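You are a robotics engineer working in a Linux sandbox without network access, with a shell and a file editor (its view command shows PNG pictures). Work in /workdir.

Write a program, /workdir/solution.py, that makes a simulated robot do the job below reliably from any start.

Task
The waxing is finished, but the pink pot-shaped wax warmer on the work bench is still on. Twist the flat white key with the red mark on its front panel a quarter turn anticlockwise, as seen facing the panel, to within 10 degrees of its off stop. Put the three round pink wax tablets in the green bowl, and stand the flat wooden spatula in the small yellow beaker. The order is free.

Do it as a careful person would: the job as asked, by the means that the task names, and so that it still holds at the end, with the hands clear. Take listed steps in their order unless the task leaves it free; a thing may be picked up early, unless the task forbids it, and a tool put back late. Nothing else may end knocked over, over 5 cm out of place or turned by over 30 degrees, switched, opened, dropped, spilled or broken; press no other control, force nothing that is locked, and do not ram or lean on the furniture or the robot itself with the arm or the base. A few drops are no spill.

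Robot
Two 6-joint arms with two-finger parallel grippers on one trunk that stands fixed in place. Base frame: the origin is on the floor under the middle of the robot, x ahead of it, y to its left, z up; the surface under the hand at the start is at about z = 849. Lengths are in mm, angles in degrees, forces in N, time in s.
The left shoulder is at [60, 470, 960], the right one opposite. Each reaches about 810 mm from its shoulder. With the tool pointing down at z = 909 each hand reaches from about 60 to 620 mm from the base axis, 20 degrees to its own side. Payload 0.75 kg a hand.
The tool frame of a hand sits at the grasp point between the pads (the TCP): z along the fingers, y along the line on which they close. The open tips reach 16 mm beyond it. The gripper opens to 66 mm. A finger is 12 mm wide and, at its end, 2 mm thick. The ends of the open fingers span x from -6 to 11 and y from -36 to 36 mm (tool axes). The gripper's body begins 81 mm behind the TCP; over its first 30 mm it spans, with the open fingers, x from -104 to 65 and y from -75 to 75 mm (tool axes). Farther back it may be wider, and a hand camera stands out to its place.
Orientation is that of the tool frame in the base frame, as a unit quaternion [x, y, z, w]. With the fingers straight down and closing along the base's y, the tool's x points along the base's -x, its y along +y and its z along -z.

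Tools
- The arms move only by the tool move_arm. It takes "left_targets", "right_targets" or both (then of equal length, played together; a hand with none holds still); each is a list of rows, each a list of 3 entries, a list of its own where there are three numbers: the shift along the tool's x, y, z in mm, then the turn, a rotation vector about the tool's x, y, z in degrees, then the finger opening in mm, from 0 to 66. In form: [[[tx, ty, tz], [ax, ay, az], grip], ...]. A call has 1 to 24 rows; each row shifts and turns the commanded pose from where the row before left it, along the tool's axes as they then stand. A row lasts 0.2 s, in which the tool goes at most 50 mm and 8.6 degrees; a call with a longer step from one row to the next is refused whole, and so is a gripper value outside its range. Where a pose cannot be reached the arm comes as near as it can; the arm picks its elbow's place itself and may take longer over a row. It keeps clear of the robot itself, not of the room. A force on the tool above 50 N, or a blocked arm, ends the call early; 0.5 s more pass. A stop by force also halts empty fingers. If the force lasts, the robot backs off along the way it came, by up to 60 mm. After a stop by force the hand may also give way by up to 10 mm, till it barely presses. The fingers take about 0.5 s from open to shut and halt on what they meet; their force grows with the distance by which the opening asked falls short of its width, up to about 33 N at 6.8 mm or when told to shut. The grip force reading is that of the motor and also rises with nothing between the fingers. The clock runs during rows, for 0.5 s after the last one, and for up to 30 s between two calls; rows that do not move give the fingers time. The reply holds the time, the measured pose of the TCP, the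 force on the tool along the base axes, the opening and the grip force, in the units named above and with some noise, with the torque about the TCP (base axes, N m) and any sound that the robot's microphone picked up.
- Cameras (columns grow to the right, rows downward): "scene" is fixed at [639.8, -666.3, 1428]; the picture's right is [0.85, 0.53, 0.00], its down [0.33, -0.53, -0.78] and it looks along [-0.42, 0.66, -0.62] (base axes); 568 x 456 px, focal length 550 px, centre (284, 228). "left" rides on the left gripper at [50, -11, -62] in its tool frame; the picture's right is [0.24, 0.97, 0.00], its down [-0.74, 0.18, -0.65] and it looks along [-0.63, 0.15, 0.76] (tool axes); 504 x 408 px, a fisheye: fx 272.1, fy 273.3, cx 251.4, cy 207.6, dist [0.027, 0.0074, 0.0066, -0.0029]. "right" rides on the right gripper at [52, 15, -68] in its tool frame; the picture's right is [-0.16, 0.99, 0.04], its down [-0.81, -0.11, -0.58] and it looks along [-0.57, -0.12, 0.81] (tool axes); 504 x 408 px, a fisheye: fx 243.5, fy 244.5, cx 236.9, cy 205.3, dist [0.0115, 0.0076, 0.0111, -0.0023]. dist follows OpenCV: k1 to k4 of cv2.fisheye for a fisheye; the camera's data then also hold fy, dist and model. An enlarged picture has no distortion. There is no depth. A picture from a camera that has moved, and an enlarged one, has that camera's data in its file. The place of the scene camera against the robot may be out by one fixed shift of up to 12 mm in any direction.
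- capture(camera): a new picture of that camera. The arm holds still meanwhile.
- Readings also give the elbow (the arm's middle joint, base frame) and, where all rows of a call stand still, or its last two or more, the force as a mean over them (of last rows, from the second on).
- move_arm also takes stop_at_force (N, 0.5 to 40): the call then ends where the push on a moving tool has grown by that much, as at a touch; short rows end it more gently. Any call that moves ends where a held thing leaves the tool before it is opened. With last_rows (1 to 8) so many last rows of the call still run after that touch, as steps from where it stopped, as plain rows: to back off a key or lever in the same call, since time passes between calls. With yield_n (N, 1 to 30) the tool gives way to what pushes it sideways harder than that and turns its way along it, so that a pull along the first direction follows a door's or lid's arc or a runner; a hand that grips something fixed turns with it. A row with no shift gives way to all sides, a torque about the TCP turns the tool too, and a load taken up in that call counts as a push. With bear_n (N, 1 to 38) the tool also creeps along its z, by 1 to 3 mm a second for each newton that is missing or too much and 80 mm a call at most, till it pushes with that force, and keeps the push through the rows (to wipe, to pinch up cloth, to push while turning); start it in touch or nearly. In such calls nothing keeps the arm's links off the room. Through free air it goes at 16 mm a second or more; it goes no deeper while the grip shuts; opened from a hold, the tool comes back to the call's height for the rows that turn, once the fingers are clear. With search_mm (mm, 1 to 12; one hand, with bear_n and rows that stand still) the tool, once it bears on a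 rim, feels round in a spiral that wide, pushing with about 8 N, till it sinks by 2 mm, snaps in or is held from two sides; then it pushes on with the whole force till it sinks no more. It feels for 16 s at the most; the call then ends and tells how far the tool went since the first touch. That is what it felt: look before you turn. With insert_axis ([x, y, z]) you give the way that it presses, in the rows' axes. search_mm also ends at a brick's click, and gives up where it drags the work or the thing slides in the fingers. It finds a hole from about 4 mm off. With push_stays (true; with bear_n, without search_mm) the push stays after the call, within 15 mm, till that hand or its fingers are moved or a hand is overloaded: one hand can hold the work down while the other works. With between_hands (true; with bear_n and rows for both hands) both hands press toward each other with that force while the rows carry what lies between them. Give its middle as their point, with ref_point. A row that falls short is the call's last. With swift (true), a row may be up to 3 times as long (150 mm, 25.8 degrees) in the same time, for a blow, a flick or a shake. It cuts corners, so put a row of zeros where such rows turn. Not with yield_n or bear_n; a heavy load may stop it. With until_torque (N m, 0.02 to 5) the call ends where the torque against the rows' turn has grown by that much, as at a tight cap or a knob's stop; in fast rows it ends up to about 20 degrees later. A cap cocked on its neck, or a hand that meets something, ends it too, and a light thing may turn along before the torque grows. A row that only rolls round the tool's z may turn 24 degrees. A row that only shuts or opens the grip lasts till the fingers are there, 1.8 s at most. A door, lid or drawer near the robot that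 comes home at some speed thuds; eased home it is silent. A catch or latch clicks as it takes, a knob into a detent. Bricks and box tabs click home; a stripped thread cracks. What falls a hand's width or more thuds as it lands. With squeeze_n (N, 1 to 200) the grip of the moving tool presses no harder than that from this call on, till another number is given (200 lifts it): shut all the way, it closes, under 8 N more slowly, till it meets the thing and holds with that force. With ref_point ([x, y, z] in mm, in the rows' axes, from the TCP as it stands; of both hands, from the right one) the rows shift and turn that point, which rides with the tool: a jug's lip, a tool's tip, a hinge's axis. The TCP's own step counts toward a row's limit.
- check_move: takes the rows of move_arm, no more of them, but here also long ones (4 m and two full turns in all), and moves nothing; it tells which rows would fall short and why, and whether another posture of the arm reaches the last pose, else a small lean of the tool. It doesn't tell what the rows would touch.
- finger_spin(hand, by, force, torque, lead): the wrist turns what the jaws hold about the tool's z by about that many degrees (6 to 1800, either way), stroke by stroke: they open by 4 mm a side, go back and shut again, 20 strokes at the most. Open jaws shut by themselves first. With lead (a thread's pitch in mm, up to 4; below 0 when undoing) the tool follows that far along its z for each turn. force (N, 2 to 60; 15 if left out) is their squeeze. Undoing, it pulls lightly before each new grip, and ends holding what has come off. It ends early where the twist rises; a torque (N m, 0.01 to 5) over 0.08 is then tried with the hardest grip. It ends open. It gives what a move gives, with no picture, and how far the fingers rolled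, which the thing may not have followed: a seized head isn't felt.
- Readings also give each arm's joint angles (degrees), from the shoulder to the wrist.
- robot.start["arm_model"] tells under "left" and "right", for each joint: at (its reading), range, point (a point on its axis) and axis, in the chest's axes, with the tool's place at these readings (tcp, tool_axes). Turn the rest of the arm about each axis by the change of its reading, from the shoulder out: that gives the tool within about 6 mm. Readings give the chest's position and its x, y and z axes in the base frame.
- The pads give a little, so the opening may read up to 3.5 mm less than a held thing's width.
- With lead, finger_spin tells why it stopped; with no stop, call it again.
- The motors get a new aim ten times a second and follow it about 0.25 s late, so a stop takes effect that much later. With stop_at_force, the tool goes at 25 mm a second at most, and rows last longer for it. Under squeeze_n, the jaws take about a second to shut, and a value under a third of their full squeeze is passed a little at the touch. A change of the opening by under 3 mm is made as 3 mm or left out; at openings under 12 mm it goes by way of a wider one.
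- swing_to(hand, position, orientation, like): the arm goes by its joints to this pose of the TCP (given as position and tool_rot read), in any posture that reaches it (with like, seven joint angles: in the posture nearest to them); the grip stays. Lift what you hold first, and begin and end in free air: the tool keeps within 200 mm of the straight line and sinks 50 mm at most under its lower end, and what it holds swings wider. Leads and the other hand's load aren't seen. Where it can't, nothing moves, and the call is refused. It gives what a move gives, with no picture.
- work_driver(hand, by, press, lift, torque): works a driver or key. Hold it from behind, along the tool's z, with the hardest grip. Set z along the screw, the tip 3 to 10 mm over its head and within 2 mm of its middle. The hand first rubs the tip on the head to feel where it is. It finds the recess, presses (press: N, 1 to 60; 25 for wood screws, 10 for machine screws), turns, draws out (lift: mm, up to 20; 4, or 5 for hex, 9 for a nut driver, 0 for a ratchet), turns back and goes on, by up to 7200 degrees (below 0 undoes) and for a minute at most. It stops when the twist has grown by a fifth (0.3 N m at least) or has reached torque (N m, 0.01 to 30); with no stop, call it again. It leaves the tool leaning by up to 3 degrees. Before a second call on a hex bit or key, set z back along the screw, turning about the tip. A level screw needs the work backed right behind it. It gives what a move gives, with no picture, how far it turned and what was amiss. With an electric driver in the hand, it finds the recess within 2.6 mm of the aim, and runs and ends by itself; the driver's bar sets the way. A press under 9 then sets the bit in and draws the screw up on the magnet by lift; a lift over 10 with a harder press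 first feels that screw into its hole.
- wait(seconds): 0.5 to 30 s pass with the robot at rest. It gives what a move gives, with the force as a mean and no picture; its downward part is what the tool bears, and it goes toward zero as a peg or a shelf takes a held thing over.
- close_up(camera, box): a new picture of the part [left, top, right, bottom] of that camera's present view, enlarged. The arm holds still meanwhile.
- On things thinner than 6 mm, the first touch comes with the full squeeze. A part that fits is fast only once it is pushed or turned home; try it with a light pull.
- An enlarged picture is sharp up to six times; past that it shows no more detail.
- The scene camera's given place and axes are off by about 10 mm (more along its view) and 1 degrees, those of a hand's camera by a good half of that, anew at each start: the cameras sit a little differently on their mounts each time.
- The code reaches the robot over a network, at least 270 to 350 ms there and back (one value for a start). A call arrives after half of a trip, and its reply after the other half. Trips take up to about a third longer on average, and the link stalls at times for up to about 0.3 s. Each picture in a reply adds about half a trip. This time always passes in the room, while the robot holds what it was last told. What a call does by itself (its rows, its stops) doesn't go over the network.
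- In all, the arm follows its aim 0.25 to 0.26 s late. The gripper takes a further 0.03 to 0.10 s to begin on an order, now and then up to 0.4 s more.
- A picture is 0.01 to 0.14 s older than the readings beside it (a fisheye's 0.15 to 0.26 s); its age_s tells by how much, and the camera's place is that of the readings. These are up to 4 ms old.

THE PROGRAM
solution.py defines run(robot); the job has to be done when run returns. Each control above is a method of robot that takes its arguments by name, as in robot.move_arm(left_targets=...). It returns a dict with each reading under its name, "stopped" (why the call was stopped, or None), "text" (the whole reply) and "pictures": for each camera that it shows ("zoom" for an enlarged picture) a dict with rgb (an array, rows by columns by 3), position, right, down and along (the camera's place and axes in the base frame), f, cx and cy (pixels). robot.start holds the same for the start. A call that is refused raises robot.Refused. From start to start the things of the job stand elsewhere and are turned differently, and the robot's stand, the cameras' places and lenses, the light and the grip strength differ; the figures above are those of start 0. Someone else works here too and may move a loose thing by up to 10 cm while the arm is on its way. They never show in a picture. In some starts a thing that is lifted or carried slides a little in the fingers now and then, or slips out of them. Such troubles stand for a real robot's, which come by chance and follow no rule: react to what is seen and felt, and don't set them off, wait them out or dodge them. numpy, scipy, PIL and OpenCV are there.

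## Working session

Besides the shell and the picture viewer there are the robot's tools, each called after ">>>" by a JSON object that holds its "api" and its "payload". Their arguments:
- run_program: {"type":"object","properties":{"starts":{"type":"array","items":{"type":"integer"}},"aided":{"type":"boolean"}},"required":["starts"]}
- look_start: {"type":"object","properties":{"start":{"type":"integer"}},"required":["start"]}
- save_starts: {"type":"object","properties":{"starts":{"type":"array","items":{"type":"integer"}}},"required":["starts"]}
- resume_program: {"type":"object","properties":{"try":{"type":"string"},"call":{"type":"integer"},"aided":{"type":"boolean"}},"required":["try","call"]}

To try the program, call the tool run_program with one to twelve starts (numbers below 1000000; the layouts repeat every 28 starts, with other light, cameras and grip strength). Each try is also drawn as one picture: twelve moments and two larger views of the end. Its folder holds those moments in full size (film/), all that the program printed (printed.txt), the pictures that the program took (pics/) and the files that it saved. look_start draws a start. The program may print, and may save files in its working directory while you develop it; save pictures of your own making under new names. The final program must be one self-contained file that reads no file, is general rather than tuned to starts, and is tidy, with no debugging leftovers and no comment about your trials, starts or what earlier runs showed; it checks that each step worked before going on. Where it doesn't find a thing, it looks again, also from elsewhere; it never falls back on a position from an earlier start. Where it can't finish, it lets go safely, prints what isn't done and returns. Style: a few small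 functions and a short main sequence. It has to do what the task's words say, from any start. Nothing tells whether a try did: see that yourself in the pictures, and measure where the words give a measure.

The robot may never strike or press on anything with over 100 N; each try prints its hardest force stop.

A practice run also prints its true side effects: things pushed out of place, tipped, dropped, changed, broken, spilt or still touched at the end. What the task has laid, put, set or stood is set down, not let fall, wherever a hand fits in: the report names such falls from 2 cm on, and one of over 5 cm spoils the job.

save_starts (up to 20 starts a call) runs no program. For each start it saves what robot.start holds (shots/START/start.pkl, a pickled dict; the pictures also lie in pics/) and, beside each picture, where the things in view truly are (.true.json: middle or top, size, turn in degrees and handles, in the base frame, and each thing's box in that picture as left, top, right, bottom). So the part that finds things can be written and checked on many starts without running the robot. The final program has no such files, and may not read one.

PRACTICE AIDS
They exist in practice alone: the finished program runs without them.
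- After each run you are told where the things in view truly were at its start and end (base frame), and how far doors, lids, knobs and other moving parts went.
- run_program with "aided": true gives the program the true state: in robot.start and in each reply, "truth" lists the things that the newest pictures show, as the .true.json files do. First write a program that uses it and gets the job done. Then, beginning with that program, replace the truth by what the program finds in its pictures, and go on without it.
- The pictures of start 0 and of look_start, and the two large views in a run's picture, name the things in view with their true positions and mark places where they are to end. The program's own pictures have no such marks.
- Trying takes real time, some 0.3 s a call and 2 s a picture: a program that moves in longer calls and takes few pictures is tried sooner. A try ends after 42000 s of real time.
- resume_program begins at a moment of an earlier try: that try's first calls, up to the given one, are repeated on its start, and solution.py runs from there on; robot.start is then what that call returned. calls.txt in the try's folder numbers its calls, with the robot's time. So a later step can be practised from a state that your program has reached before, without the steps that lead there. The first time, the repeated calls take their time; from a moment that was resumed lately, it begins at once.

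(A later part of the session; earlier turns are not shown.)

View /workdir/view/a.png

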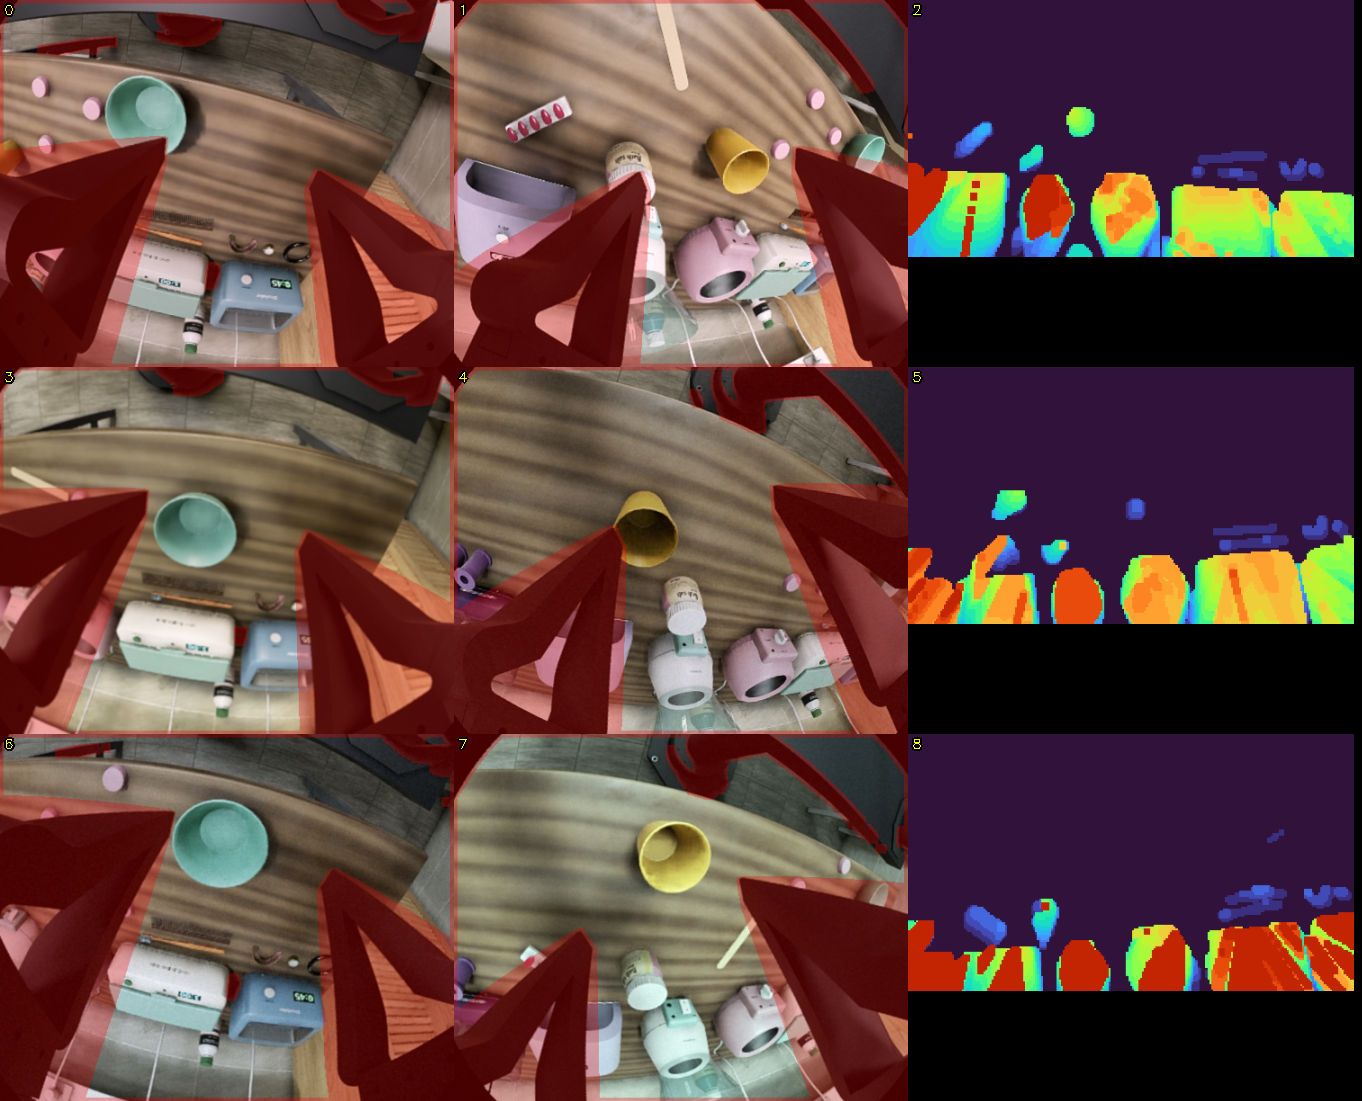

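```bash
cd /workdir && ls dev runs && wc -l dev/core.py && sed -n 1,420p dev/core.py
```

```text
dev:
build.sh
col.py
core.py
core0.py
exp2.py
fit1.py
fit2.py
geo.py
jl.py
kin.py
mont.py
replay.py
t1.py
tail.py
tips.py
vis0.py
vis1.py
vis2.py
vis3.py

runs:
003_start7
004_start1
004_start2
004_start7
801 dev/core.py
"""Put the wax tablets in the bowl, switch the wax warmer off and stand the spatula in the beaker.

Lengths are in mm and angles in degrees. A pose is a 4 x 4 matrix, in the base frame unless said otherwise.
The pose of a thing lies at the middle of its underside.
"""
from collections import namedtuple
from itertools import combinations, product

import cv2
import numpy as np
from numpy.linalg import inv, norm
from scipy.ndimage import distance_transform_edt, map_coordinates
from scipy.optimize import least_squares
from scipy.spatial.transform import Rotation


class Setback(Exception):
    """A step did not have the result that it should have had."""


# ---------------------------------------------------------------- geometry

def turn(axes, angles):
    return Rotation.from_euler(axes, angles, degrees=True).as_matrix()


def spin(vector):
    return Rotation.from_rotvec(vector, degrees=True).as_matrix()


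def spin_of(frame):
    return Rotation.from_matrix(frame[:3, :3]).as_rotvec(degrees=True)


def pose(position, rotation=np.eye(3)):
    frame = np.eye(4)
    frame[:3, :3], frame[:3, 3] = rotation, position
    return frame


def raised(frame, height):
    return pose([0, 0, height]) @ frame


def apply(frame, points):
    return np.asarray(points) @ frame[:3, :3].T + frame[:3, 3]


def apart(first, second):
    return norm(first[:2, 3] - second[:2, 3])


def unit(vectors):
    return vectors / norm(vectors, axis=-1, keepdims=True)


def grid(xs, ys, z):
    return np.stack(np.broadcast_arrays(xs[:, None], ys, z), axis=-1).astype(float)


def block(low, high):
    """Points that fill a box."""
    return np.array(list(product(*[np.linspace(a, b, int((b - a) / 16) + 2) for a, b in zip(low, high)])))


def outline(radius, length=0):
    """Points and outward normals round a disc, or round a bar with that much straight length between round ends."""
    angles = np.radians(np.arange(0, 360, 30 if length else 10) + 15)
    edge = [((radius * c + np.sign(c) * length / 2, radius * s, 0), (c, s, 0))
            for c, s in zip(np.cos(angles), np.sin(angles))]
    edge += [((x, side * radius, 0), (0, side, 0))
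             for x in np.linspace(-0.45, 0.45, length // 10) * length for side in (-1, 1)]
    return tuple(edge)


# ---------------------------------------------------------------- the things and the hands

Kind = namedtuple("Kind", "name colour height radius levels edge yaws")
PANEL_EDGE = tuple([((0, y, 0), (-1, 0, 0)) for y in range(-35, 36, 7)]
                   + [((x, 43 * side, 0), (0, side, 0)) for x in (8, 12, 16) for side in (-1, 1)])
TABLET = Kind("wax tablet", "pink", 13, 19.5, (3, 12), outline(19.3), (0,))
BOWL = Kind("bowl", "green", 56, 58, (55,), outline(57), (0,))
BEAKER = Kind("beaker", "yellow", 85, 35, (85,), outline(34.5), (0,))
SPATULA = Kind("spatula", "pale", 3, 75, (2,), outline(9, 132), tuple(range(0, 180, 3)))
WARMER = Kind("wax warmer", "pink", 0, 50, (8,), PANEL_EDGE, tuple(range(-24, 25, 3)))
LOOSE = (TABLET, BOWL, BEAKER, SPATULA)
TABLETS = 3
BOWL_FLOOR, BEAKER_FLOOR = 7, 4
KEY_FACE = (-22, 0, 44)         # middle of the key's front, from the foot of the panel
MARK_OFFSET = 7                 # from the key's axis to the middle of its red mark

OPEN = 66
PAD_X, PAD_HALF, TIP_Z = 2.5, 5.5, 16
JOINT_LOW = np.array([-120, -70, 24, -160, 14, -160])
JOINT_HIGH = np.array([120, 78, 155, 160, 118, 160])
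XS, YS, CELL = np.arange(150, 800, 5), np.arange(-560, 561, 5), 5
# Viewpoints of the left hand, mirrored for the right: x, y, z, yaw, lean ahead, lean inward.
PARK = (270, 430, 1120, 0, 0, 0)
HIGH_VIEWS = [(250, 330, 1100, 0, 0, 0), (400, 300, 1080, -40, 0, 10), (390, 140, 1070, 10, 5, 5),
              (220, 80, 1080, -25, -5, 0)]
LOW_VIEWS = [(330, 30, 1040, -10, 25, 20), (430, 190, 1040, -25, 28, -10), (260, 200, 1030, 30, 10, -15),
             (330, 230, 1110, -20, 20, 25)]


def finger_points(opening, side):
    """One finger, a wedge that widens from its tip, in the tool frame."""
    return np.array([(PAD_X + across * min(PAD_HALF + 0.3 * back, 24),
                      side * (opening / 2 + out * min(2 + 0.55 * back, 42)), TIP_Z - back)
                     for back in range(0, 100, 8) for across in (-1, 0, 1) for out in (0, 1)])


def solid_points(kind):
    rim = np.array(kind.edge)[:, 0]
    return np.vstack([rim, rim + [0, 0, kind.height]])


def camera_pose(picture):
    axes = np.column_stack([picture["right"], picture["down"], picture["along"]])
    return pose(picture["position"], Rotation.from_matrix(axes).as_matrix())


class Arm:
    """One arm, with the corrections that turn its readings into true poses."""

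    def __init__(self, robot, name):
        self.robot, self.name, self.reading = robot, name, robot.start
        model = robot.start["arm_model"][name]
        joints = np.array(model["point"])[[1, 3, 5]]
        self.links = norm(np.diff(np.vstack([joints, model["tcp"]]), axis=0), axis=1)
        self.shoulder = joints[0] + robot.start["chest position"]
        self.offsets, self.shift = np.zeros(6), np.zeros(3)
        self.bracket = self.camera = inv(self.tool()) @ camera_pose(robot.start["pictures"][name])
        self.grip, self.load, self.held = OPEN, None, None

    def forward(self, angles):
        upper, fore = turn("ZY", angles[:2]), turn("ZY", [angles[0], angles[1] + angles[2]])
        hand = fore @ turn("ZYZ", angles[3:])
        return pose(self.shoulder + self.links @ [upper[:, 2], fore[:, 2], hand[:, 2]], hand)

    def inverse(self, tool):
        upper, fore, hand = self.links
        wrist = tool[:3, 3] - hand * tool[:3, 2] - self.shoulder
        elbow = np.arccos(np.clip((wrist @ wrist - upper ** 2 - fore ** 2) / (2 * upper * fore), -1, 1))
        lift = np.arccos(wrist[2] / norm(wrist)) - np.arctan2(fore * np.sin(elbow), upper + fore * np.cos(elbow))
        yaw = np.arctan2(wrist[1], wrist[0])
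        rest = turn("ZY", np.degrees([yaw, lift + elbow])).T @ tool[:3, :3]
        return np.degrees([yaw, lift, elbow, np.arctan2(rest[1, 2], rest[0, 2]),
                           np.arctan2(norm(rest[:2, 2]), rest[2, 2]), np.arctan2(rest[2, 1], -rest[2, 0])])

    def read(self, what):
        return self.reading[f"{self.name}_{what}"]

    def angles(self):
        return self.inverse(pose(self.read("position"), Rotation.from_quat(self.read("tool_rot")).as_matrix()))

    def tool(self, angles=None):
        """The true pose of the tool, now or at the given joint readings."""
        return pose(self.shift) @ self.forward((self.angles() if angles is None else angles) + self.offsets)

    def angles_for(self, tool):
        return self.inverse(pose(-self.shift) @ tool) - self.offsets

    def slack(self, tools):
        """How far the joints stay from their limits at these poses; below 0 if one is out of reach."""
        angles = np.array([self.angles_for(tool) for tool in tools])
        return np.minimum(angles - JOINT_LOW, JOINT_HIGH - angles).min()

    def viewpoint(self, x, y, z, yaw, ahead, inward):
        side = np.sign(self.shoulder[1])
        return pose([x, y * side, z], turn("ZXY", [yaw * side, -inward * side, 180 - ahead]))

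    def body_points(self):
        lens = self.camera[:3, 3]
        return np.vstack([block((-104, -25, -130), (-40, 25, -81)), block((-30, -55, -111), (30, 55, -81)),
                          block((-38, -38, -235), (38, 38, -120)), block(lens - (16, 18, 45), lens + (16, 18, 12))])

    def load_points(self):
        return apply(self.held, solid_points(self.load)) if self.load else np.empty((0, 3))

    def line(self, start, goal, step):
        """Joint angles along a straight way."""
        shift, twist = goal[:3, 3] - start[:3, 3], spin_of(inv(start) @ goal)
        count = int(max(norm(shift) / step, norm(twist) / min(step, 6))) + 2
        return [self.angles_for(pose(start[:3, 3] + part * shift, start[:3, :3] @ spin(part * twist)))
                for part in np.linspace(0, 1, count)]

    def arc(self, start, goal):
        """Joint angles along the way on which all joints move together, easing in and out."""
        first, last = self.angles_for(start), self.angles_for(goal)
        size = max(max(norm(shift) / 44, norm(twist) / 7.6) for shift, twist, _ in self.rows(np.linspace(first, last, 11)))
        time = np.linspace(0, 1, int(15 * size) + 3)[:, None]
        return list(first + (last - first) * time ** 2 * (3 - 2 * time))

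    def rows(self, path):
        tools = [self.forward(angles) for angles in path]
        steps = [inv(before) @ after for before, after in zip(tools, tools[1:])]
        return [[step[:3, 3].tolist(), spin_of(step).tolist(), self.grip] for step in steps]

    def follow(self, path, **options):
        """Move along the joint angles; tell whether the arm got through without a stop."""
        rows = self.rows(path)
        for first in range(0, len(rows), 24):
            self.reading = self.robot.move_arm(**{f"{self.name}_targets": rows[first:first + 24]}, **options)
            if self.reading["stopped"]:
                return False
        return True

    def glide(self, goal, step=12, **options):
        return self.follow(self.line(self.tool(), goal, step), **options)

    def set_grip(self, opening, rows=3, **options):
        self.grip = float(np.clip(opening, 0, OPEN))
        self.follow([self.angles()] * (rows + 1), **options)
        return self.read("width")

    def look(self):
        self.set_grip(self.grip, rows=1)
        return View(self, self.robot.capture(camera=self.name)["pictures"][self.name])

    def look_closely(self, point, half):
        """An enlarged picture of what lies within half of the point."""
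        self.set_grip(self.grip, rows=1)
        lens, camera = View(self, self.robot.start["pictures"][self.name]), self.tool() @ self.camera
        size = min(lens.focal[0] * half / norm(point - camera[:3, 3]), 150)
        middle = np.clip(lens.project(point, camera), size, np.array(lens.rgb.shape[1::-1]) - size)
        box = [int(value) for value in (*(middle - size), *(middle + size))]
        return View(self, self.robot.close_up(camera=self.name, box=box)["pictures"]["zoom"])


# ---------------------------------------------------------------- pictures

class View:
    """A picture from a hand's camera."""

    def __init__(self, arm, picture):
        self.arm, self.rgb, self.colours = arm, picture["rgb"], {}
        self.centre = np.array([picture["cx"], picture["cy"]]) - 0.5
        self.focal = np.array([picture["f"], picture.get("fy", picture["f"])])
        self.fisheye = np.r_[picture["dist"][::-1], 1] if picture.get("model") == "fisheye" else None
        self.angles = arm.inverse(camera_pose(picture) @ inv(arm.bracket))
        self.own_parts = [finger_points(arm.read("width"), side) for side in (-1, 1)] + [arm.load_points()]

    def pose(self):
        return self.arm.tool(self.angles) @ self.arm.camera

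    def rays(self, pixels):
        """Unit directions of pixels in the camera's frame."""
        flat = (np.asarray(pixels) - self.centre) / self.focal
        radius = norm(flat, axis=-1, keepdims=True) + 1e-9
        angle = np.arctan(radius)
        for _ in range(0 if self.fisheye is None else 8):
            angle = radius / np.polyval(self.fisheye, angle ** 2)
        return np.concatenate([flat / radius * np.sin(angle), np.cos(angle)], axis=-1)

    def project(self, points, camera=None):
        local = apply(inv(self.pose() if camera is None else camera), points).astype(np.float32)
        radius = np.hypot(local[..., :1], local[..., 1:2]) + 1e-6
        angle = np.minimum(np.arctan2(radius, local[..., 2:]), 1.5)
        out = np.tan(angle) if self.fisheye is None else angle * np.polyval(self.fisheye, angle ** 2)
        return (self.centre + self.focal * local[..., :2] * (out / radius)).astype(np.float32)

    def sample(self, image, points, camera=None):
        return cv2.remap(image, self.project(points, camera), None, cv2.INTER_LINEAR, borderMode=cv2.BORDER_REPLICATE)

    def hidden(self):
        """The pixels that show the hand, its load or nothing."""
        rows, columns = self.rgb.shape[:2]
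        mask = cv2.morphologyEx(np.uint8(self.rgb.max(axis=2) < 20), cv2.MORPH_OPEN, np.ones((5, 5)))
        for part in filter(len, self.own_parts):
            cv2.fillConvexPoly(mask, cv2.convexHull(self.project(part, self.arm.camera).astype(np.int32)), 1)
        cv2.rectangle(mask, (0, 0), (columns - 1, rows - 1), 1)
        return cv2.dilate(mask, np.ones((7, 7))) > 0

    def sort_colours(self, level):
        """Rate each pixel for the colours of the job, against the colour of the bench at that level."""
        red, green, blue = np.log(cv2.GaussianBlur(self.rgb.astype(np.float32), (0, 0), 0.7) + 8).transpose(2, 0, 1)
        tone = np.dstack([red - green, blue - green, green])
        tone[self.hidden()] = np.nan
        top = self.sample(tone, grid(XS[26:76], YS, level)).reshape(-1, 3)
        top = top[np.isfinite(top[:, 0])]
        red, blue, light = (tone - (np.median(top, axis=0) if len(top) else 0)).transpose(2, 0, 1)
        pink, yellow = blue + 1.2 * red, -blue - red
        odd = np.maximum(abs(pink + 0.04) - 0.1, 0) + np.maximum(abs(red + 0.04) - 0.16, 0)
        wood = np.uint8((abs(blue + 0.02) < 0.14) & (abs(pink) < 0.08))
        self.colours = {"pink": np.clip((pink - 0.06) / 0.14, 0, 1), "green": np.clip((-red - 0.12) / 0.16, 0, 1),
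                        "yellow": np.clip((yellow - 0.1) / 0.2, 0, 1) * (red > -0.2), "pale": (light - 3 * odd) / 0.2,
                        "wood": cv2.morphologyEx(wood, cv2.MORPH_OPEN, np.ones((7, 7))) + 0 * light}
        return self


def overlay(views, colour, points):
    """The mean rating of points over the views, nearer views counting more; NaN where none shows them."""
    total, weights = 0, 0
    for view in views:
        value = view.sample(view.colours[colour], points)
        weight = np.isfinite(value) / np.square(points - view.pose()[:3, 3]).sum(axis=-1)
        total, weights = total + weight * np.nan_to_num(value), weights + weight
    return (total / np.where(weights > 0, weights, np.nan)).astype(np.float32)


# ---------------------------------------------------------------- calibration

def features(view):
    grey = cv2.cvtColor(view.rgb, cv2.COLOR_RGB2GRAY)
    dark = cv2.morphologyEx(np.uint8(grey < 45), cv2.MORPH_OPEN, np.ones((9, 9)))
    finder = cv2.SIFT_create(1500, contrastThreshold=0.012, enable_precise_upscale=True)
    spots, looks = finder.detectAndCompute(grey, 1 - cv2.dilate(dark, np.ones((15, 15))))
    return view.rays([spot.pt for spot in spots]), np.sqrt(looks / looks.sum(axis=1, keepdims=True))


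def common_features(views):
    """For each spot that two views share: the numbers of both views and its ray in each."""
    shared = []
    for (i, (rays_i, looks_i)), (j, (rays_j, looks_j)) in combinations(enumerate(map(features, views)), 2):
        pairs = np.array([(best.queryIdx, best.trainIdx) for best, second in cv2.BFMatcher().knnMatch(looks_i, looks_j, k=2)
                          if best.distance < 0.75 * second.distance])
        if len(pairs) >= 15:
            a, b = rays_i[pairs[:, 0]], rays_j[pairs[:, 1]]
            _, agree = cv2.findEssentialMat(a[:, :2] / a[:, 2:], b[:, :2] / b[:, 2:], np.eye(3), cv2.RANSAC, 0.999, 0.007)
            good = (agree.ravel() > 0) & (norm(a - b, axis=1) > 0.01)
            shared += [(i, j, *rays) for rays in zip(a[good], b[good]) if good.sum() >= 12]
    if len(shared) < 100:
        raise Setback("the pictures share too few features to calibrate the arms")
    return [np.array(column) for column in zip(*shared)]


def fingertip_rays(arm, views):
    """Where the camera sees the near corners of the open fingertips, which are dark in all its pictures."""
    own = [view for view in views if view.arm is arm]
    points = grid(np.arange(-25, 30, 0.25), np.arange(-55, 55, 0.25), TIP_Z)
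    light = np.percentile([view.rgb.max(axis=2) for view in own], 70, axis=0).astype(np.float32)
    light = cv2.GaussianBlur(own[0].sample(light, points, arm.bracket), (0, 0), 1)
    dark = points[light < 0.6 * np.percentile(light, 1) + 0.4 * np.median(light)]
    fingers = dark[dark[:, 1] < 0], dark[dark[:, 1] > 0]
    tips = [finger[finger[:, 0] > finger[:, 0].max() - 0.8].mean(axis=0) for finger in fingers]
    return unit(apply(inv(arm.bracket), tips))


def calibrate(arms, views):
    """Fit each arm's joint offsets, foot and camera mount so that all pictures agree."""
    first, second, rays_a, rays_b = common_features(views)
    seen_tips = [fingertip_rays(arm, views) for arm in arms]
    tips = [(PAD_X + PAD_HALF, side * (OPEN / 2 + 1), TIP_Z) for side in (-1, 1)]
    spread = np.repeat([1, 4, 2, 4, 0.5], 3)
    focal = views[0].focal[0]

    def misfit(guess, tolerance):
        errors = [guess]
        for arm, values, seen in zip(arms, guess.reshape(len(arms), -1) * spread, seen_tips):
            arm.offsets, arm.shift = values[:6], values[6:9]
            arm.camera = arm.bracket @ pose(values[9:12], spin(values[12:]))
            errors.append(focal * (unit(apply(inv(arm.camera), tips)) - seen).ravel())
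        cameras = np.array([view.pose() for view in views])
        a = np.einsum("nij,nj->ni", cameras[first, :3, :3], rays_a)
        b = np.einsum("nij,nj->ni", cameras[second, :3, :3], rays_b)
        base = cameras[first, :3, 3] - cameras[second, :3, 3]
        across_a, across_b = np.cross(base, a), np.cross(base, b)
        miss = focal * (across_a * b).sum(axis=1) / np.sqrt((across_a ** 2 + across_b ** 2).sum(axis=1))
        return np.concatenate(errors + [1.5 * tolerance * np.sign(miss) * np.sqrt(np.log1p((miss / tolerance) ** 2))])

    fit = np.zeros(len(arms) * len(spread))
    for pixels in (10, 0.8):
        fit = least_squares(misfit, fit, args=(pixels,), ftol=1e-5).x
    misfit(fit, pixels)


def bench_level(views, guess):
    """The height at which the grain of the bench looks the same in all views."""
    greys = [np.where(view.hidden(), np.nan, np.log(view.rgb[..., 1] + np.float32(8))) for view in views]

    def agreement(level):
        points = grid(np.arange(270, 530, 2.5), np.arange(-340, 340, 2.5), level)
        maps = np.array([view.sample(grey, points) for view, grey in zip(views, greys)])
        slopes = np.nan_to_num(np.clip(np.gradient(maps, axis=(1, 2)), -0.06, 0.06))
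        return (slopes.sum(axis=1) ** 2 - (slopes ** 2).sum(axis=1)).mean()

    levels = max(guess + np.arange(-30, 31, 5), key=agreement) + np.arange(-6, 7, 3)
    curve = np.polyfit(levels - guess, [agreement(level) for level in levels], 2)
    return np.clip(guess - curve[1] / (2 * curve[0]), levels[0], levels[-1])


# ---------------------------------------------------------------- what stands where

def outline_fit(kind, plan, spots, yaw):
    """How clearly the kind's outline shows round each spot of a plan view with 1 mm cells, from 0 to 1."""
    contrast, seen = 0, 0
    for point, normal in (np.array(kind.edge) @ turn("z", yaw).T)[..., 1::-1].astype(np.float32):
        inner, outer = (cv2.remap(plan, spots + (point + 2.5 * side * normal), None, cv2.INTER_LINEAR) for side in (-1, 1))
        step = np.clip(inner - outer, -1, 1)
        known = np.isfinite(step)
        contrast, seen = contrast + np.where(known, step, 0), seen + known
    return contrast / np.maximum(seen, 0.55 * len(kind.edge))


class Bench:
    """What is known of the bench, the things on it and the state of the job."""

    def __init__(self, level):
        self.level, self.things, self.heights = level, {}, None
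        self.stowed, self.switched_off, self.standing, self.pivot = 0, False, False, None

    def find(self, kind, views, low, high, count=1, least=0.6):
        """Poses of the best matches for a kind between two corners of the bench."""
        corner = np.asarray(low) - kind.radius - 12
        xs, ys = (np.arange(a, b + kind.radius + 12) for a, b in zip(corner, high))
        plan = np.min([overlay(views, kind.colour, grid(xs, ys, self.level + z)) for z in kind.levels], axis=0)

        def rate(spots, yaws):
            cells = (spots[..., :2] - corner)[..., ::-1].astype(np.float32)
            return np.array([outline_fit(kind, plan, cells, yaw) for yaw in yaws])

        spots = grid(np.arange(low[0], high[0], 2.5), np.arange(low[1], high[1], 2.5), self.level)
        scores, found = rate(spots, kind.yaws), []
        for _ in range(count):
            yaw, row, column = np.unravel_index(scores.argmax(), scores.shape)
            near = spots[row, column] + grid(np.arange(-5, 5.1, 0.5), np.arange(-5, 5.1, 0.5), 0)
            yaws = kind.yaws[yaw] + (np.arange(-4, 4.1, 0.5) if len(kind.yaws) > 1 else np.zeros(1))
            fine = rate(near, yaws)
            best = np.nonzero(fine >= fine.max() - 0.04)
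            note('   find', kind.name, '%.2f' % fine.max(), near[best[1:]].mean(axis=0), '%.1f' % yaws[best[0]].mean())
```

```bash
cd /workdir && sed -n 420,1100p dev/core.py
```

```text
            note('   find', kind.name, '%.2f' % fine.max(), near[best[1:]].mean(axis=0), '%.1f' % yaws[best[0]].mean())
            if fine.max() >= least:
                found.append(pose(near[best[1:]].mean(axis=0), turn("z", yaws[best[0]].mean())))
            scores[:, norm(spots - spots[row, column], axis=-1) < 1.5 * kind.radius] = 0
        return found

    def refind(self, kind, view, place, span):
        """Bring the pose of a known thing up to date from one view; tell whether it was seen."""
        found = self.find(kind, [view], place[:2, 3] - span, place[:2, 3] + span)
        for seen in found:
            place[:] = seen if seen[:3, 0] @ place[:3, 0] > 0 else seen @ pose([0, 0, 0], turn("z", 180))
        return bool(found)

    def take_stock(self, views):
        """Find the things of the job, and how high everything else stands."""
        views = [view.sort_colours(self.level) for view in views]
        for kind in LOOSE + (WARMER,):
            self.things[kind] = self.find(kind, views, (170, -500), (730, 500), TABLETS if kind is TABLET else 1)
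        blocked = [~(overlay(views, "wood", grid(XS, YS, self.level + z)) > 0.15) for z in range(5, 230, 10)]
        heights = cv2.medianBlur(np.uint8(10 * np.cumprod(blocked, axis=0).sum(axis=0)), 3)
        for kind, place in self.loose():
            heights[norm(grid(XS, YS, self.level) - place[:3, 3], axis=-1) < (kind is not SPATULA) * (kind.radius + 18)] = 0
        heights[XS < min([place[0, 3] for _, place in self.loose()], default=0) + 80] = 0
        self.heights = cv2.dilate(heights, np.ones((3, 3)))

    def loose(self):
        return [(kind, place) for kind in LOOSE for place in self.things[kind]]

    def the(self, kind):
        if not self.things[kind]:
            raise Setback(f"no {kind.name} is in sight")
        return self.things[kind][0]

    def room(self, without=None):
        """A function that gives the distance from points to the nearest thing on the bench."""
        heights = self.heights.copy()
        for kind, place in sorted(self.loose(), key=lambda thing: thing[0].height):
            if place is not without:
                filled = kind is BEAKER and self.standing
                cells = (apply(place, solid_points(kind) * (2 if filled else 1))[:, :2] - (XS[0], YS[0])) / CELL
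                cv2.fillConvexPoly(heights, cv2.convexHull(np.int32(cells[:, ::-1].round())), 150 if filled else kind.height)
        distance = distance_transform_edt(np.arange(0, 300, CELL) >= heights[..., None], sampling=CELL) - CELL / 2
        origin = np.array([XS[0], YS[0], self.level])
        return lambda points: map_coordinates(distance, ((points - origin) / CELL).T, order=1, mode="nearest").min()


# ---------------------------------------------------------------- planning and travel

def clearance(arm, bench, room, tools, opening):
    """The least distance of the hand and its load from the things, and of the hand's body from the bench."""
    body = arm.body_points()
    rest = np.vstack([finger_points(opening, -1), finger_points(opening, 1), arm.load_points()])
    body, rest = (np.vstack([apply(tool, points) for tool in tools]) for points in (body, rest))
    return min(room(body), room(rest), body[:, 2].min() - bench.level)


def choose(options, bench, room, opening):
    """Of options (cost, arm, tool poses), the cheapest that is well within reach and keeps clear; else None."""
    best, least = None, np.inf
    for option in sorted(options, key=lambda option: option[0]):
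        cost, arm, tools = option
        slack = arm.slack(tools) if cost < least else -1
        cost += max(0, 20 - slack)
        if slack > 0 and cost < least:
            gap = clearance(arm, bench, room, tools, opening)
            cost += 0.25 * max(0, 22 - gap) ** 2
            if gap > 2 and cost < least:
                best, least = option, cost
                choose.info = (round(option[0]), arm.name, 'slack %.0f gap %.0f' % (slack, gap), arm.angles_for(tools[-1]), tools[-1][:3, 2] * 100)
    note('   choose', best and choose.info)
    return best


def travel(arm, bench, goal):
    """Go to a pose in free air, rising on the way as far as the things between need."""
    start, room, opening = arm.tool(), bench.room(), max(arm.grip, arm.read("width"))

    def gap(tools):
        lowest = min(apply(tool, np.vstack([[0, 0, TIP_Z], arm.load_points()]))[:, 2].min() for tool in tools)
        return min(clearance(arm, bench, room, tools, opening), lowest - bench.level)

    wanted = min(25, gap([start, goal]) - 3)
    for height in min(start[2, 3], goal[2, 3]) + np.arange(0, 300, 20):
        over = [raised(end, max(0, height - end[2, 3])) for end in (start, goal)]
        path = arm.line(start, over[0], 25)[:-1] + arm.arc(*over) + arm.line(over[1], goal, 25)[1:]
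        if gap([arm.tool(angles) for angles in path]) >= wanted:
            if not arm.follow(path):
                raise Setback(f"the {arm.name} arm was stopped: {arm.reading['stopped']}")
            return
    raise Setback(f"the {arm.name} arm has no clear way")


def park(arms, bench):
    for arm in arms:
        if norm((arm.tool() - arm.viewpoint(*PARK))[:3, 3]) > 50:
            travel(arm, bench, arm.viewpoint(*PARK))


def make_way(arms, bench, worker):
    park([arm for arm in arms if arm is not worker], bench)


def first_look(arms):
    """Look over the bench from many poses, calibrate the arms by those pictures and take stock."""
    views = []
    for arm in arms:
        arm.follow(arm.arc(arm.tool(), arm.viewpoint(*PARK)))
    for arm in arms:
        for viewpoint in HIGH_VIEWS + LOW_VIEWS:
            arm.follow(arm.arc(arm.tool(), arm.viewpoint(*viewpoint)))
            views.append(arm.look())
        arm.follow(arm.arc(arm.tool(), arm.viewpoint(*PARK)))
    calibrate(arms, views)
    bench = Bench(bench_level(views, 849))
    note('level', bench.level, *[np.r_[arm.offsets, arm.shift, (inv(arm.bracket) @ arm.camera)[:3, 3]] for arm in arms])
    bench.take_stock(views)
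    return bench


def look_round(arms, bench):
    views = []
    for arm in arms:
        make_way(arms, bench, arm)
        for viewpoint in HIGH_VIEWS:
            travel(arm, bench, arm.viewpoint(*viewpoint))
            views.append(arm.look())
    park(arms, bench)
    bench.take_stock(views)


def facing(tool, point, seen_at):
    """The pose, turned like the tool, that has the point at seen_at in its own frame."""
    return pose(point, tool[:3, :3]) @ pose(-np.asarray(seen_at))


def check_place(arm, bench, kind, place, span):
    if not bench.refind(kind, arm.look().sort_colours(bench.level), place, span):
        raise Setback(f"the {kind.name} is no longer where it was")


def lower(arm, goal, heights, **options):
    """Come down to a pose in stages, each of which takes up the error that the joints' friction left."""
    ok = all(arm.glide(raised(goal, height), step=3 + height / 3, **options) for height in heights)
    note('   lower', heights, (arm.tool() - goal)[:3, 3], spin_of(inv(goal) @ arm.tool()), arm.read('force'))
    return ok


# ---------------------------------------------------------------- picking up and setting down

def grasps(arm, kind, place):
    """Ways to take a thing, as options whose poses are the one to look from and the one to grip at."""
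    if kind is TABLET:
        outward = np.degrees(np.arctan2(*(place[:2, 3] - arm.shoulder[:2])[::-1]))
        holds = [(lean + abs(yaw) / 8, pose([0, 0, 7], turn("ZY", [outward + yaw, 180 - lean])) @ pose([-PAD_X, 0, 4 - TIP_Z]))
                 for yaw in range(-135, 136, 15) for lean in (0, 8, 16, 24)]
    else:
        holds = [(abs(lean + 12), pose([0, 0, 0], turn("z", end)) @ pose([55, 0, PAD_HALF * abs(np.sin(np.radians(lean)))],
                                                                          turn("y", 180 - lean)) @ pose([-PAD_X, 0, -TIP_Z]))
                 for end in (0, 180) for lean in (-28, -20, -12, -6, 0)]
    return [(cost, arm, [facing(place @ hold, place[:3, 3], (-20, 0, 70 + kind.radius)), place @ hold]) for cost, hold in holds]


def pick_up(arms, bench, arm, kind, place):
    """Take a thing off the bench, looking at it from above and once more from close by."""
    opening, width = (62, 39) if kind is TABLET else (36, 18)

    def plan():
        option = choose(grasps(arm, kind, place), bench, bench.room(place), opening)
        if option is None:
            raise Setback(f"the {arm.name} hand cannot get at the {kind.name}")
        return option[2]

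    make_way(arms, bench, arm)
    arm.grip = OPEN
    travel(arm, bench, plan()[0])
    check_place(arm, bench, kind, place, 30)
    hold = inv(place) @ plan()[1]
    arm.grip = opening
    travel(arm, bench, raised(place @ hold, 55))
    lower(arm, place @ hold, [35])
    check_place(arm, bench, kind, place, 8)
    lower(arm, place @ hold, [20, 10, 4, 0])
    if kind is SPATULA:
        for _ in range(3):
            arm.glide(raised(arm.tool(), -2), 1)
            note('   touch', (arm.tool() - place @ hold)[:3, 3], arm.read('force'))
    note('   width', arm.set_grip(0, rows=4), arm.read('gripper_force'))
    arm.load, arm.held = kind, inv(hold)
    bench.things[kind] = [other for other in bench.things[kind] if other is not place]
    arm.glide(raised(arm.tool(), 40))
    note('   width', arm.read('width'))
    check_grip(arm)


def check_grip(arm):
    kind = arm.load
    if not -6 < arm.read("width") - (39 if kind is TABLET else 18) < 4:
        arm.load = None
        raise Setback(f"the {kind.name} is not in the {arm.name} hand")


def let_go(arm):
    arm.set_grip(arm.read("width") + 4, rows=2)
    arm.set_grip(arm.grip + 6, rows=2)
    arm.load = None


def bowl_options(arm, bench, bowl):
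    """Ways to lay the held tablet in the bowl: the first on its floor, the others side by side on that one."""
    offset, height = [(0, BOWL_FLOOR), (21, BOWL_FLOOR + TABLET.height), (-21, BOWL_FLOOR + TABLET.height)][bench.stowed % 3]
    outward = np.degrees(np.arctan2(*(bowl[:2, 3] - arm.shoulder[:2])[::-1]))
    level_lean, middle = np.degrees(np.arcsin(-arm.held[0, 2])), apply(arm.held, [0, 0, TABLET.height / 2])
    options = []
    for yaw, tilt in product(range(-120, 121, 15), (0, 8, -8, 16, -16)):
        spot = apply(bowl, turn("z", outward + yaw) @ [offset, 0, height + TABLET.height / 2 + 3 + abs(tilt) / 3])
        goal = pose(spot, turn("ZY", [outward + yaw, 180 - level_lean - tilt])) @ pose(-middle)
        rim = apply(bowl, solid_points(BOWL))
        crowding = max(0, 15 - norm(apply(goal, arm.body_points())[:, None] - rim, axis=-1).min())
        options.append((abs(yaw) / 4 + abs(tilt) + 4 * crowding, arm,
                        [facing(goal, apply(bowl, [0, 0, BOWL.height]), (10, 0, 100)), goal]))
    return options


def bring_over(arm, bench, kind, options):
    """Carry the load to a container, see where that stands now and give the poses for putting it in."""
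    place = bench.the(kind)
    for _ in range(4):
        option = choose(options(arm, bench, place), bench, bench.room(place), arm.read("width") + 10)
        if option is None:
            raise Setback(f"the {arm.name} hand cannot get at the {kind.name}")
        travel(arm, bench, option[2][0])
        before = place.copy()
        check_place(arm, bench, kind, place, 110)
        check_grip(arm)
        if apart(before, place) < 15:
            return [place @ inv(before) @ tool for tool in option[2]]
    raise Setback(f"the {kind.name} does not stay in one place")


def stow_tablet(arms, bench):
    bowl = bench.the(BOWL)
    arm = min(arms, key=lambda arm: norm(arm.shoulder - bowl[:3, 3]))
    pick_up(arms, bench, arm, TABLET, bench.the(TABLET))
    above, goal = bring_over(arm, bench, BOWL, bowl_options)
    lower(arm, goal, [65, 35, 18])
    lower(arm, goal, [8, 0], stop_at_force=10)
    let_go(arm)
    bench.stowed += 1
    arm.glide(raised(goal, 70))
    arm.glide(above)
    arm.look()


def beaker_options(arm, bench, beaker):
    """Ways to stand the held spatula in the beaker, leaning away from the hand."""
    held = arm.held if arm.held[0, 0] < 0 else arm.held @ pose([0, 0, 0], turn("z", 180))
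    outward = np.degrees(np.arctan2(*(beaker[:2, 3] - arm.shoulder[:2])[::-1]))
    options = []
    for yaw, lean in product(range(-150, 151, 15), (17, 24)):
        foot = [22 - 78 * np.tan(np.radians(lean)), 0, BEAKER_FLOOR + 3]
        frame = beaker @ pose([0, 0, 0], turn("z", outward + yaw))
        goal = frame @ pose(foot, turn("y", lean - 90)) @ pose([SPATULA.radius, 0, -1.5]) @ inv(held)
        over = pose(frame[:3, :3] @ [-foot[0], 0, BEAKER.height + 18]) @ goal
        rim = apply(beaker, solid_points(BEAKER))
        crowding = max(0, 20 - norm(apply(goal, arm.body_points())[:, None] - rim, axis=-1).min())
        back = pose(frame[:3, :3] @ [-150, 0, 10]) @ over
        options.append((abs(yaw) / 10 + lean + 3 * crowding, arm, [back, over, goal]))
    return options


def stand_spatula(arms, bench):
    beaker = bench.the(BEAKER)
    arm = min(arms, key=lambda arm: norm(arm.shoulder - beaker[:3, 3]))
    pick_up(arms, bench, arm, SPATULA, bench.the(SPATULA))
    arm.look()
    _, over, goal = bring_over(arm, bench, BEAKER, beaker_options)
    arm.glide(raised(over, 10), 20)
    lower(arm, over, [0, -12, -45])
    lower(arm, goal, [25, 10, 3, 0])
    arm.look()
    arm.robot.capture(camera='scene')
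    let_go(arm)
    arm.set_grip(45)
    bench.standing = True
    arm.glide(arm.tool() @ pose([-15, 0, -70]))
    arm.look()


# ---------------------------------------------------------------- the key

def mark_rays(view, near):
    """Directions in which a close view shows the red mark: a small red patch with white all round it."""
    scale = view.focal[0] / norm(near - view.pose()[:3, 3])
    tone = np.log(cv2.GaussianBlur(view.rgb.astype(np.float32), (0, 0), 0.25 * scale) + 8)
    red = tone[..., 0] - tone[..., 1]
    stands_out = cv2.morphologyEx(red, cv2.MORPH_TOPHAT, np.ones((int(5 * scale),) * 2))
    stands_out *= cv2.morphologyEx(tone[..., 1], cv2.MORPH_BLACKHAT, np.ones((int(5 * scale),) * 2)) > 0.2
    peak = cv2.GaussianBlur(stands_out, (0, 0), scale).argmax()
    _, patches = cv2.connectedComponents(np.uint8(stands_out >= 0.45 * stands_out.flat[peak]))
    pixels = np.argwhere(patches == patches.flat[peak])[:, ::-1]
    note('   mark', '%.2f %.1f' % (stands_out.flat[peak], len(pixels) / scale ** 2))
    if stands_out.flat[peak] < 0.25 or not 10 < len(pixels) / scale ** 2 < 70:
        raise Setback("the red mark on the key is not in sight")
    return view.rays(pixels) @ view.pose()[:3, :3].T


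def key_grip(face, slope, swing, angle):
    """The tool's pose on the key when its mark points that far clockwise from off."""
    along = turn("ZY", [swing, slope])[:, 0]
    across = unit(np.cross(turn("x", angle)[:, 1], along))
    return face @ pose([6, 0, 0], np.column_stack([np.cross(across, along), across, along])) @ pose([0, 0, 3.5 - TIP_Z])


def key_options(arms, face, angle):
    """Ways to twist the key: two poses to look from, then poses along the twist."""
    options = []
    for arm, slope, swing in product(arms, (25, 30, 35, 40), range(-30, 31, 6)):
        looks = [facing(key_grip(face, slope + rise, swing, 90), face[:3, 3], (aside, 0, distance))
                 for rise, aside, distance in ((28, 20, 85), (0, -10, 60))]
        twist = [key_grip(face, slope, swing, part * angle) for part in (1, 0.75, 0.5, 0.25, 0)]
        options.append((2 * slope + abs(swing), arm, looks + twist))
    return options


def read_key(arm, bench, face, looks):
    """From two close views: the pose of the key's face and how far the mark points clockwise from off."""
    eyes, sights = [], []
    for tool in looks:
        travel(arm, bench, tool)
        view = arm.look_closely(face[:3, 3], 38)
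        rays = mark_rays(view, face[:3, 3])
        eyes.append(view.pose()[:3, 3])
        sights.append(np.eye(3) - np.outer(*[unit(rays.mean(axis=0))] * 2))
    mark = np.linalg.solve(sum(sights), sum(sight @ eye for sight, eye in zip(sights, eyes)))
    axis = face[:3, 0]
    patch = apply(inv(face), eyes[-1] + rays * ((mark - eyes[-1]) @ axis / (rays @ axis))[:, None])
    pointer = face[:3, :3] @ np.linalg.svd(patch - patch.mean(axis=0), full_matrices=False)[2][0]
    pointer *= np.sign(pointer[2] if bench.pivot is None else pointer @ (mark - bench.pivot))
    angle = 90 - np.degrees(np.arctan2(pointer @ face[:3, 1], pointer[2]))
    note('   key', mark, 'miss %.1f' % norm(sights[0] @ (mark - eyes[0])), 'angle %.1f' % angle, 'from guess', mark - MARK_OFFSET * pointer - face[:3, 3])
    bench.pivot = mark - MARK_OFFSET * pointer
    return pose(bench.pivot, face[:3, :3]), angle


def switch_off(arms, bench):
    face = bench.the(WARMER) @ pose(KEY_FACE)
    bench.heights[norm(grid(XS, YS, face[2, 3]) - face[:3, 3], axis=-1) < 35] = 0
    _, arm, tools = choose(key_options(arms, face, 90), bench, bench.room(), 22)
    make_way(arms, bench, arm)
    arm.grip = 50
    face, angle = read_key(arm, bench, face, tools[:2])
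    _, arm, tools = choose(key_options([arm], face, angle), bench, bench.room(), 22)
    arm.grip = 24
    for back in (40, 22, 12, 5, 0):
        arm.glide(tools[2] @ pose([0, 0, -back]), 3 + back / 4)
        note('   near', (inv(tools[2]) @ arm.tool())[:3, 3], spin_of(inv(tools[2]) @ arm.tool()), arm.read('force'))
    arm.look()
    note('   width', arm.set_grip(0, rows=4))
    roll = spin_of(inv(tools[2]) @ tools[-1])[2]
    for _ in range(10):
        arm.glide(arm.tool() @ pose([0, 0, 0], turn("z", (roll - 8) / 10)), 4)
        note('   roll', (inv(tools[-1]) @ arm.tool())[:3, 3], spin_of(inv(tools[-1]) @ arm.tool()), arm.read('force'), '%.2f' % (arm.read('ft_torque') @ arm.tool()[:3, 2]), arm.read('width'),
             [x['now'] for x in arm.reading.get('truth', []) if 'dial' in x['name']])
    arm.look()
    arm.robot.capture(camera='scene')
    arm.set_grip(arm.read("width") + 7)
    arm.glide(arm.tool() @ pose([0, 0, -50]), 8)
    arm.grip = 50
    face, angle = read_key(arm, bench, face, tools[:2])


def main(robot):
    arms = [Arm(robot, "left"), Arm(robot, "right")]
    bench = first_look(arms)
    for job in (stow_tablet, stow_tablet, stow_tablet, switch_off, stand_spatula):
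        note(job.__name__)
        try:
            job(arms, bench)
        except Setback as trouble:
            print('SETBACK', trouble)
            park(arms, bench)
    look_round(arms, bench)
```

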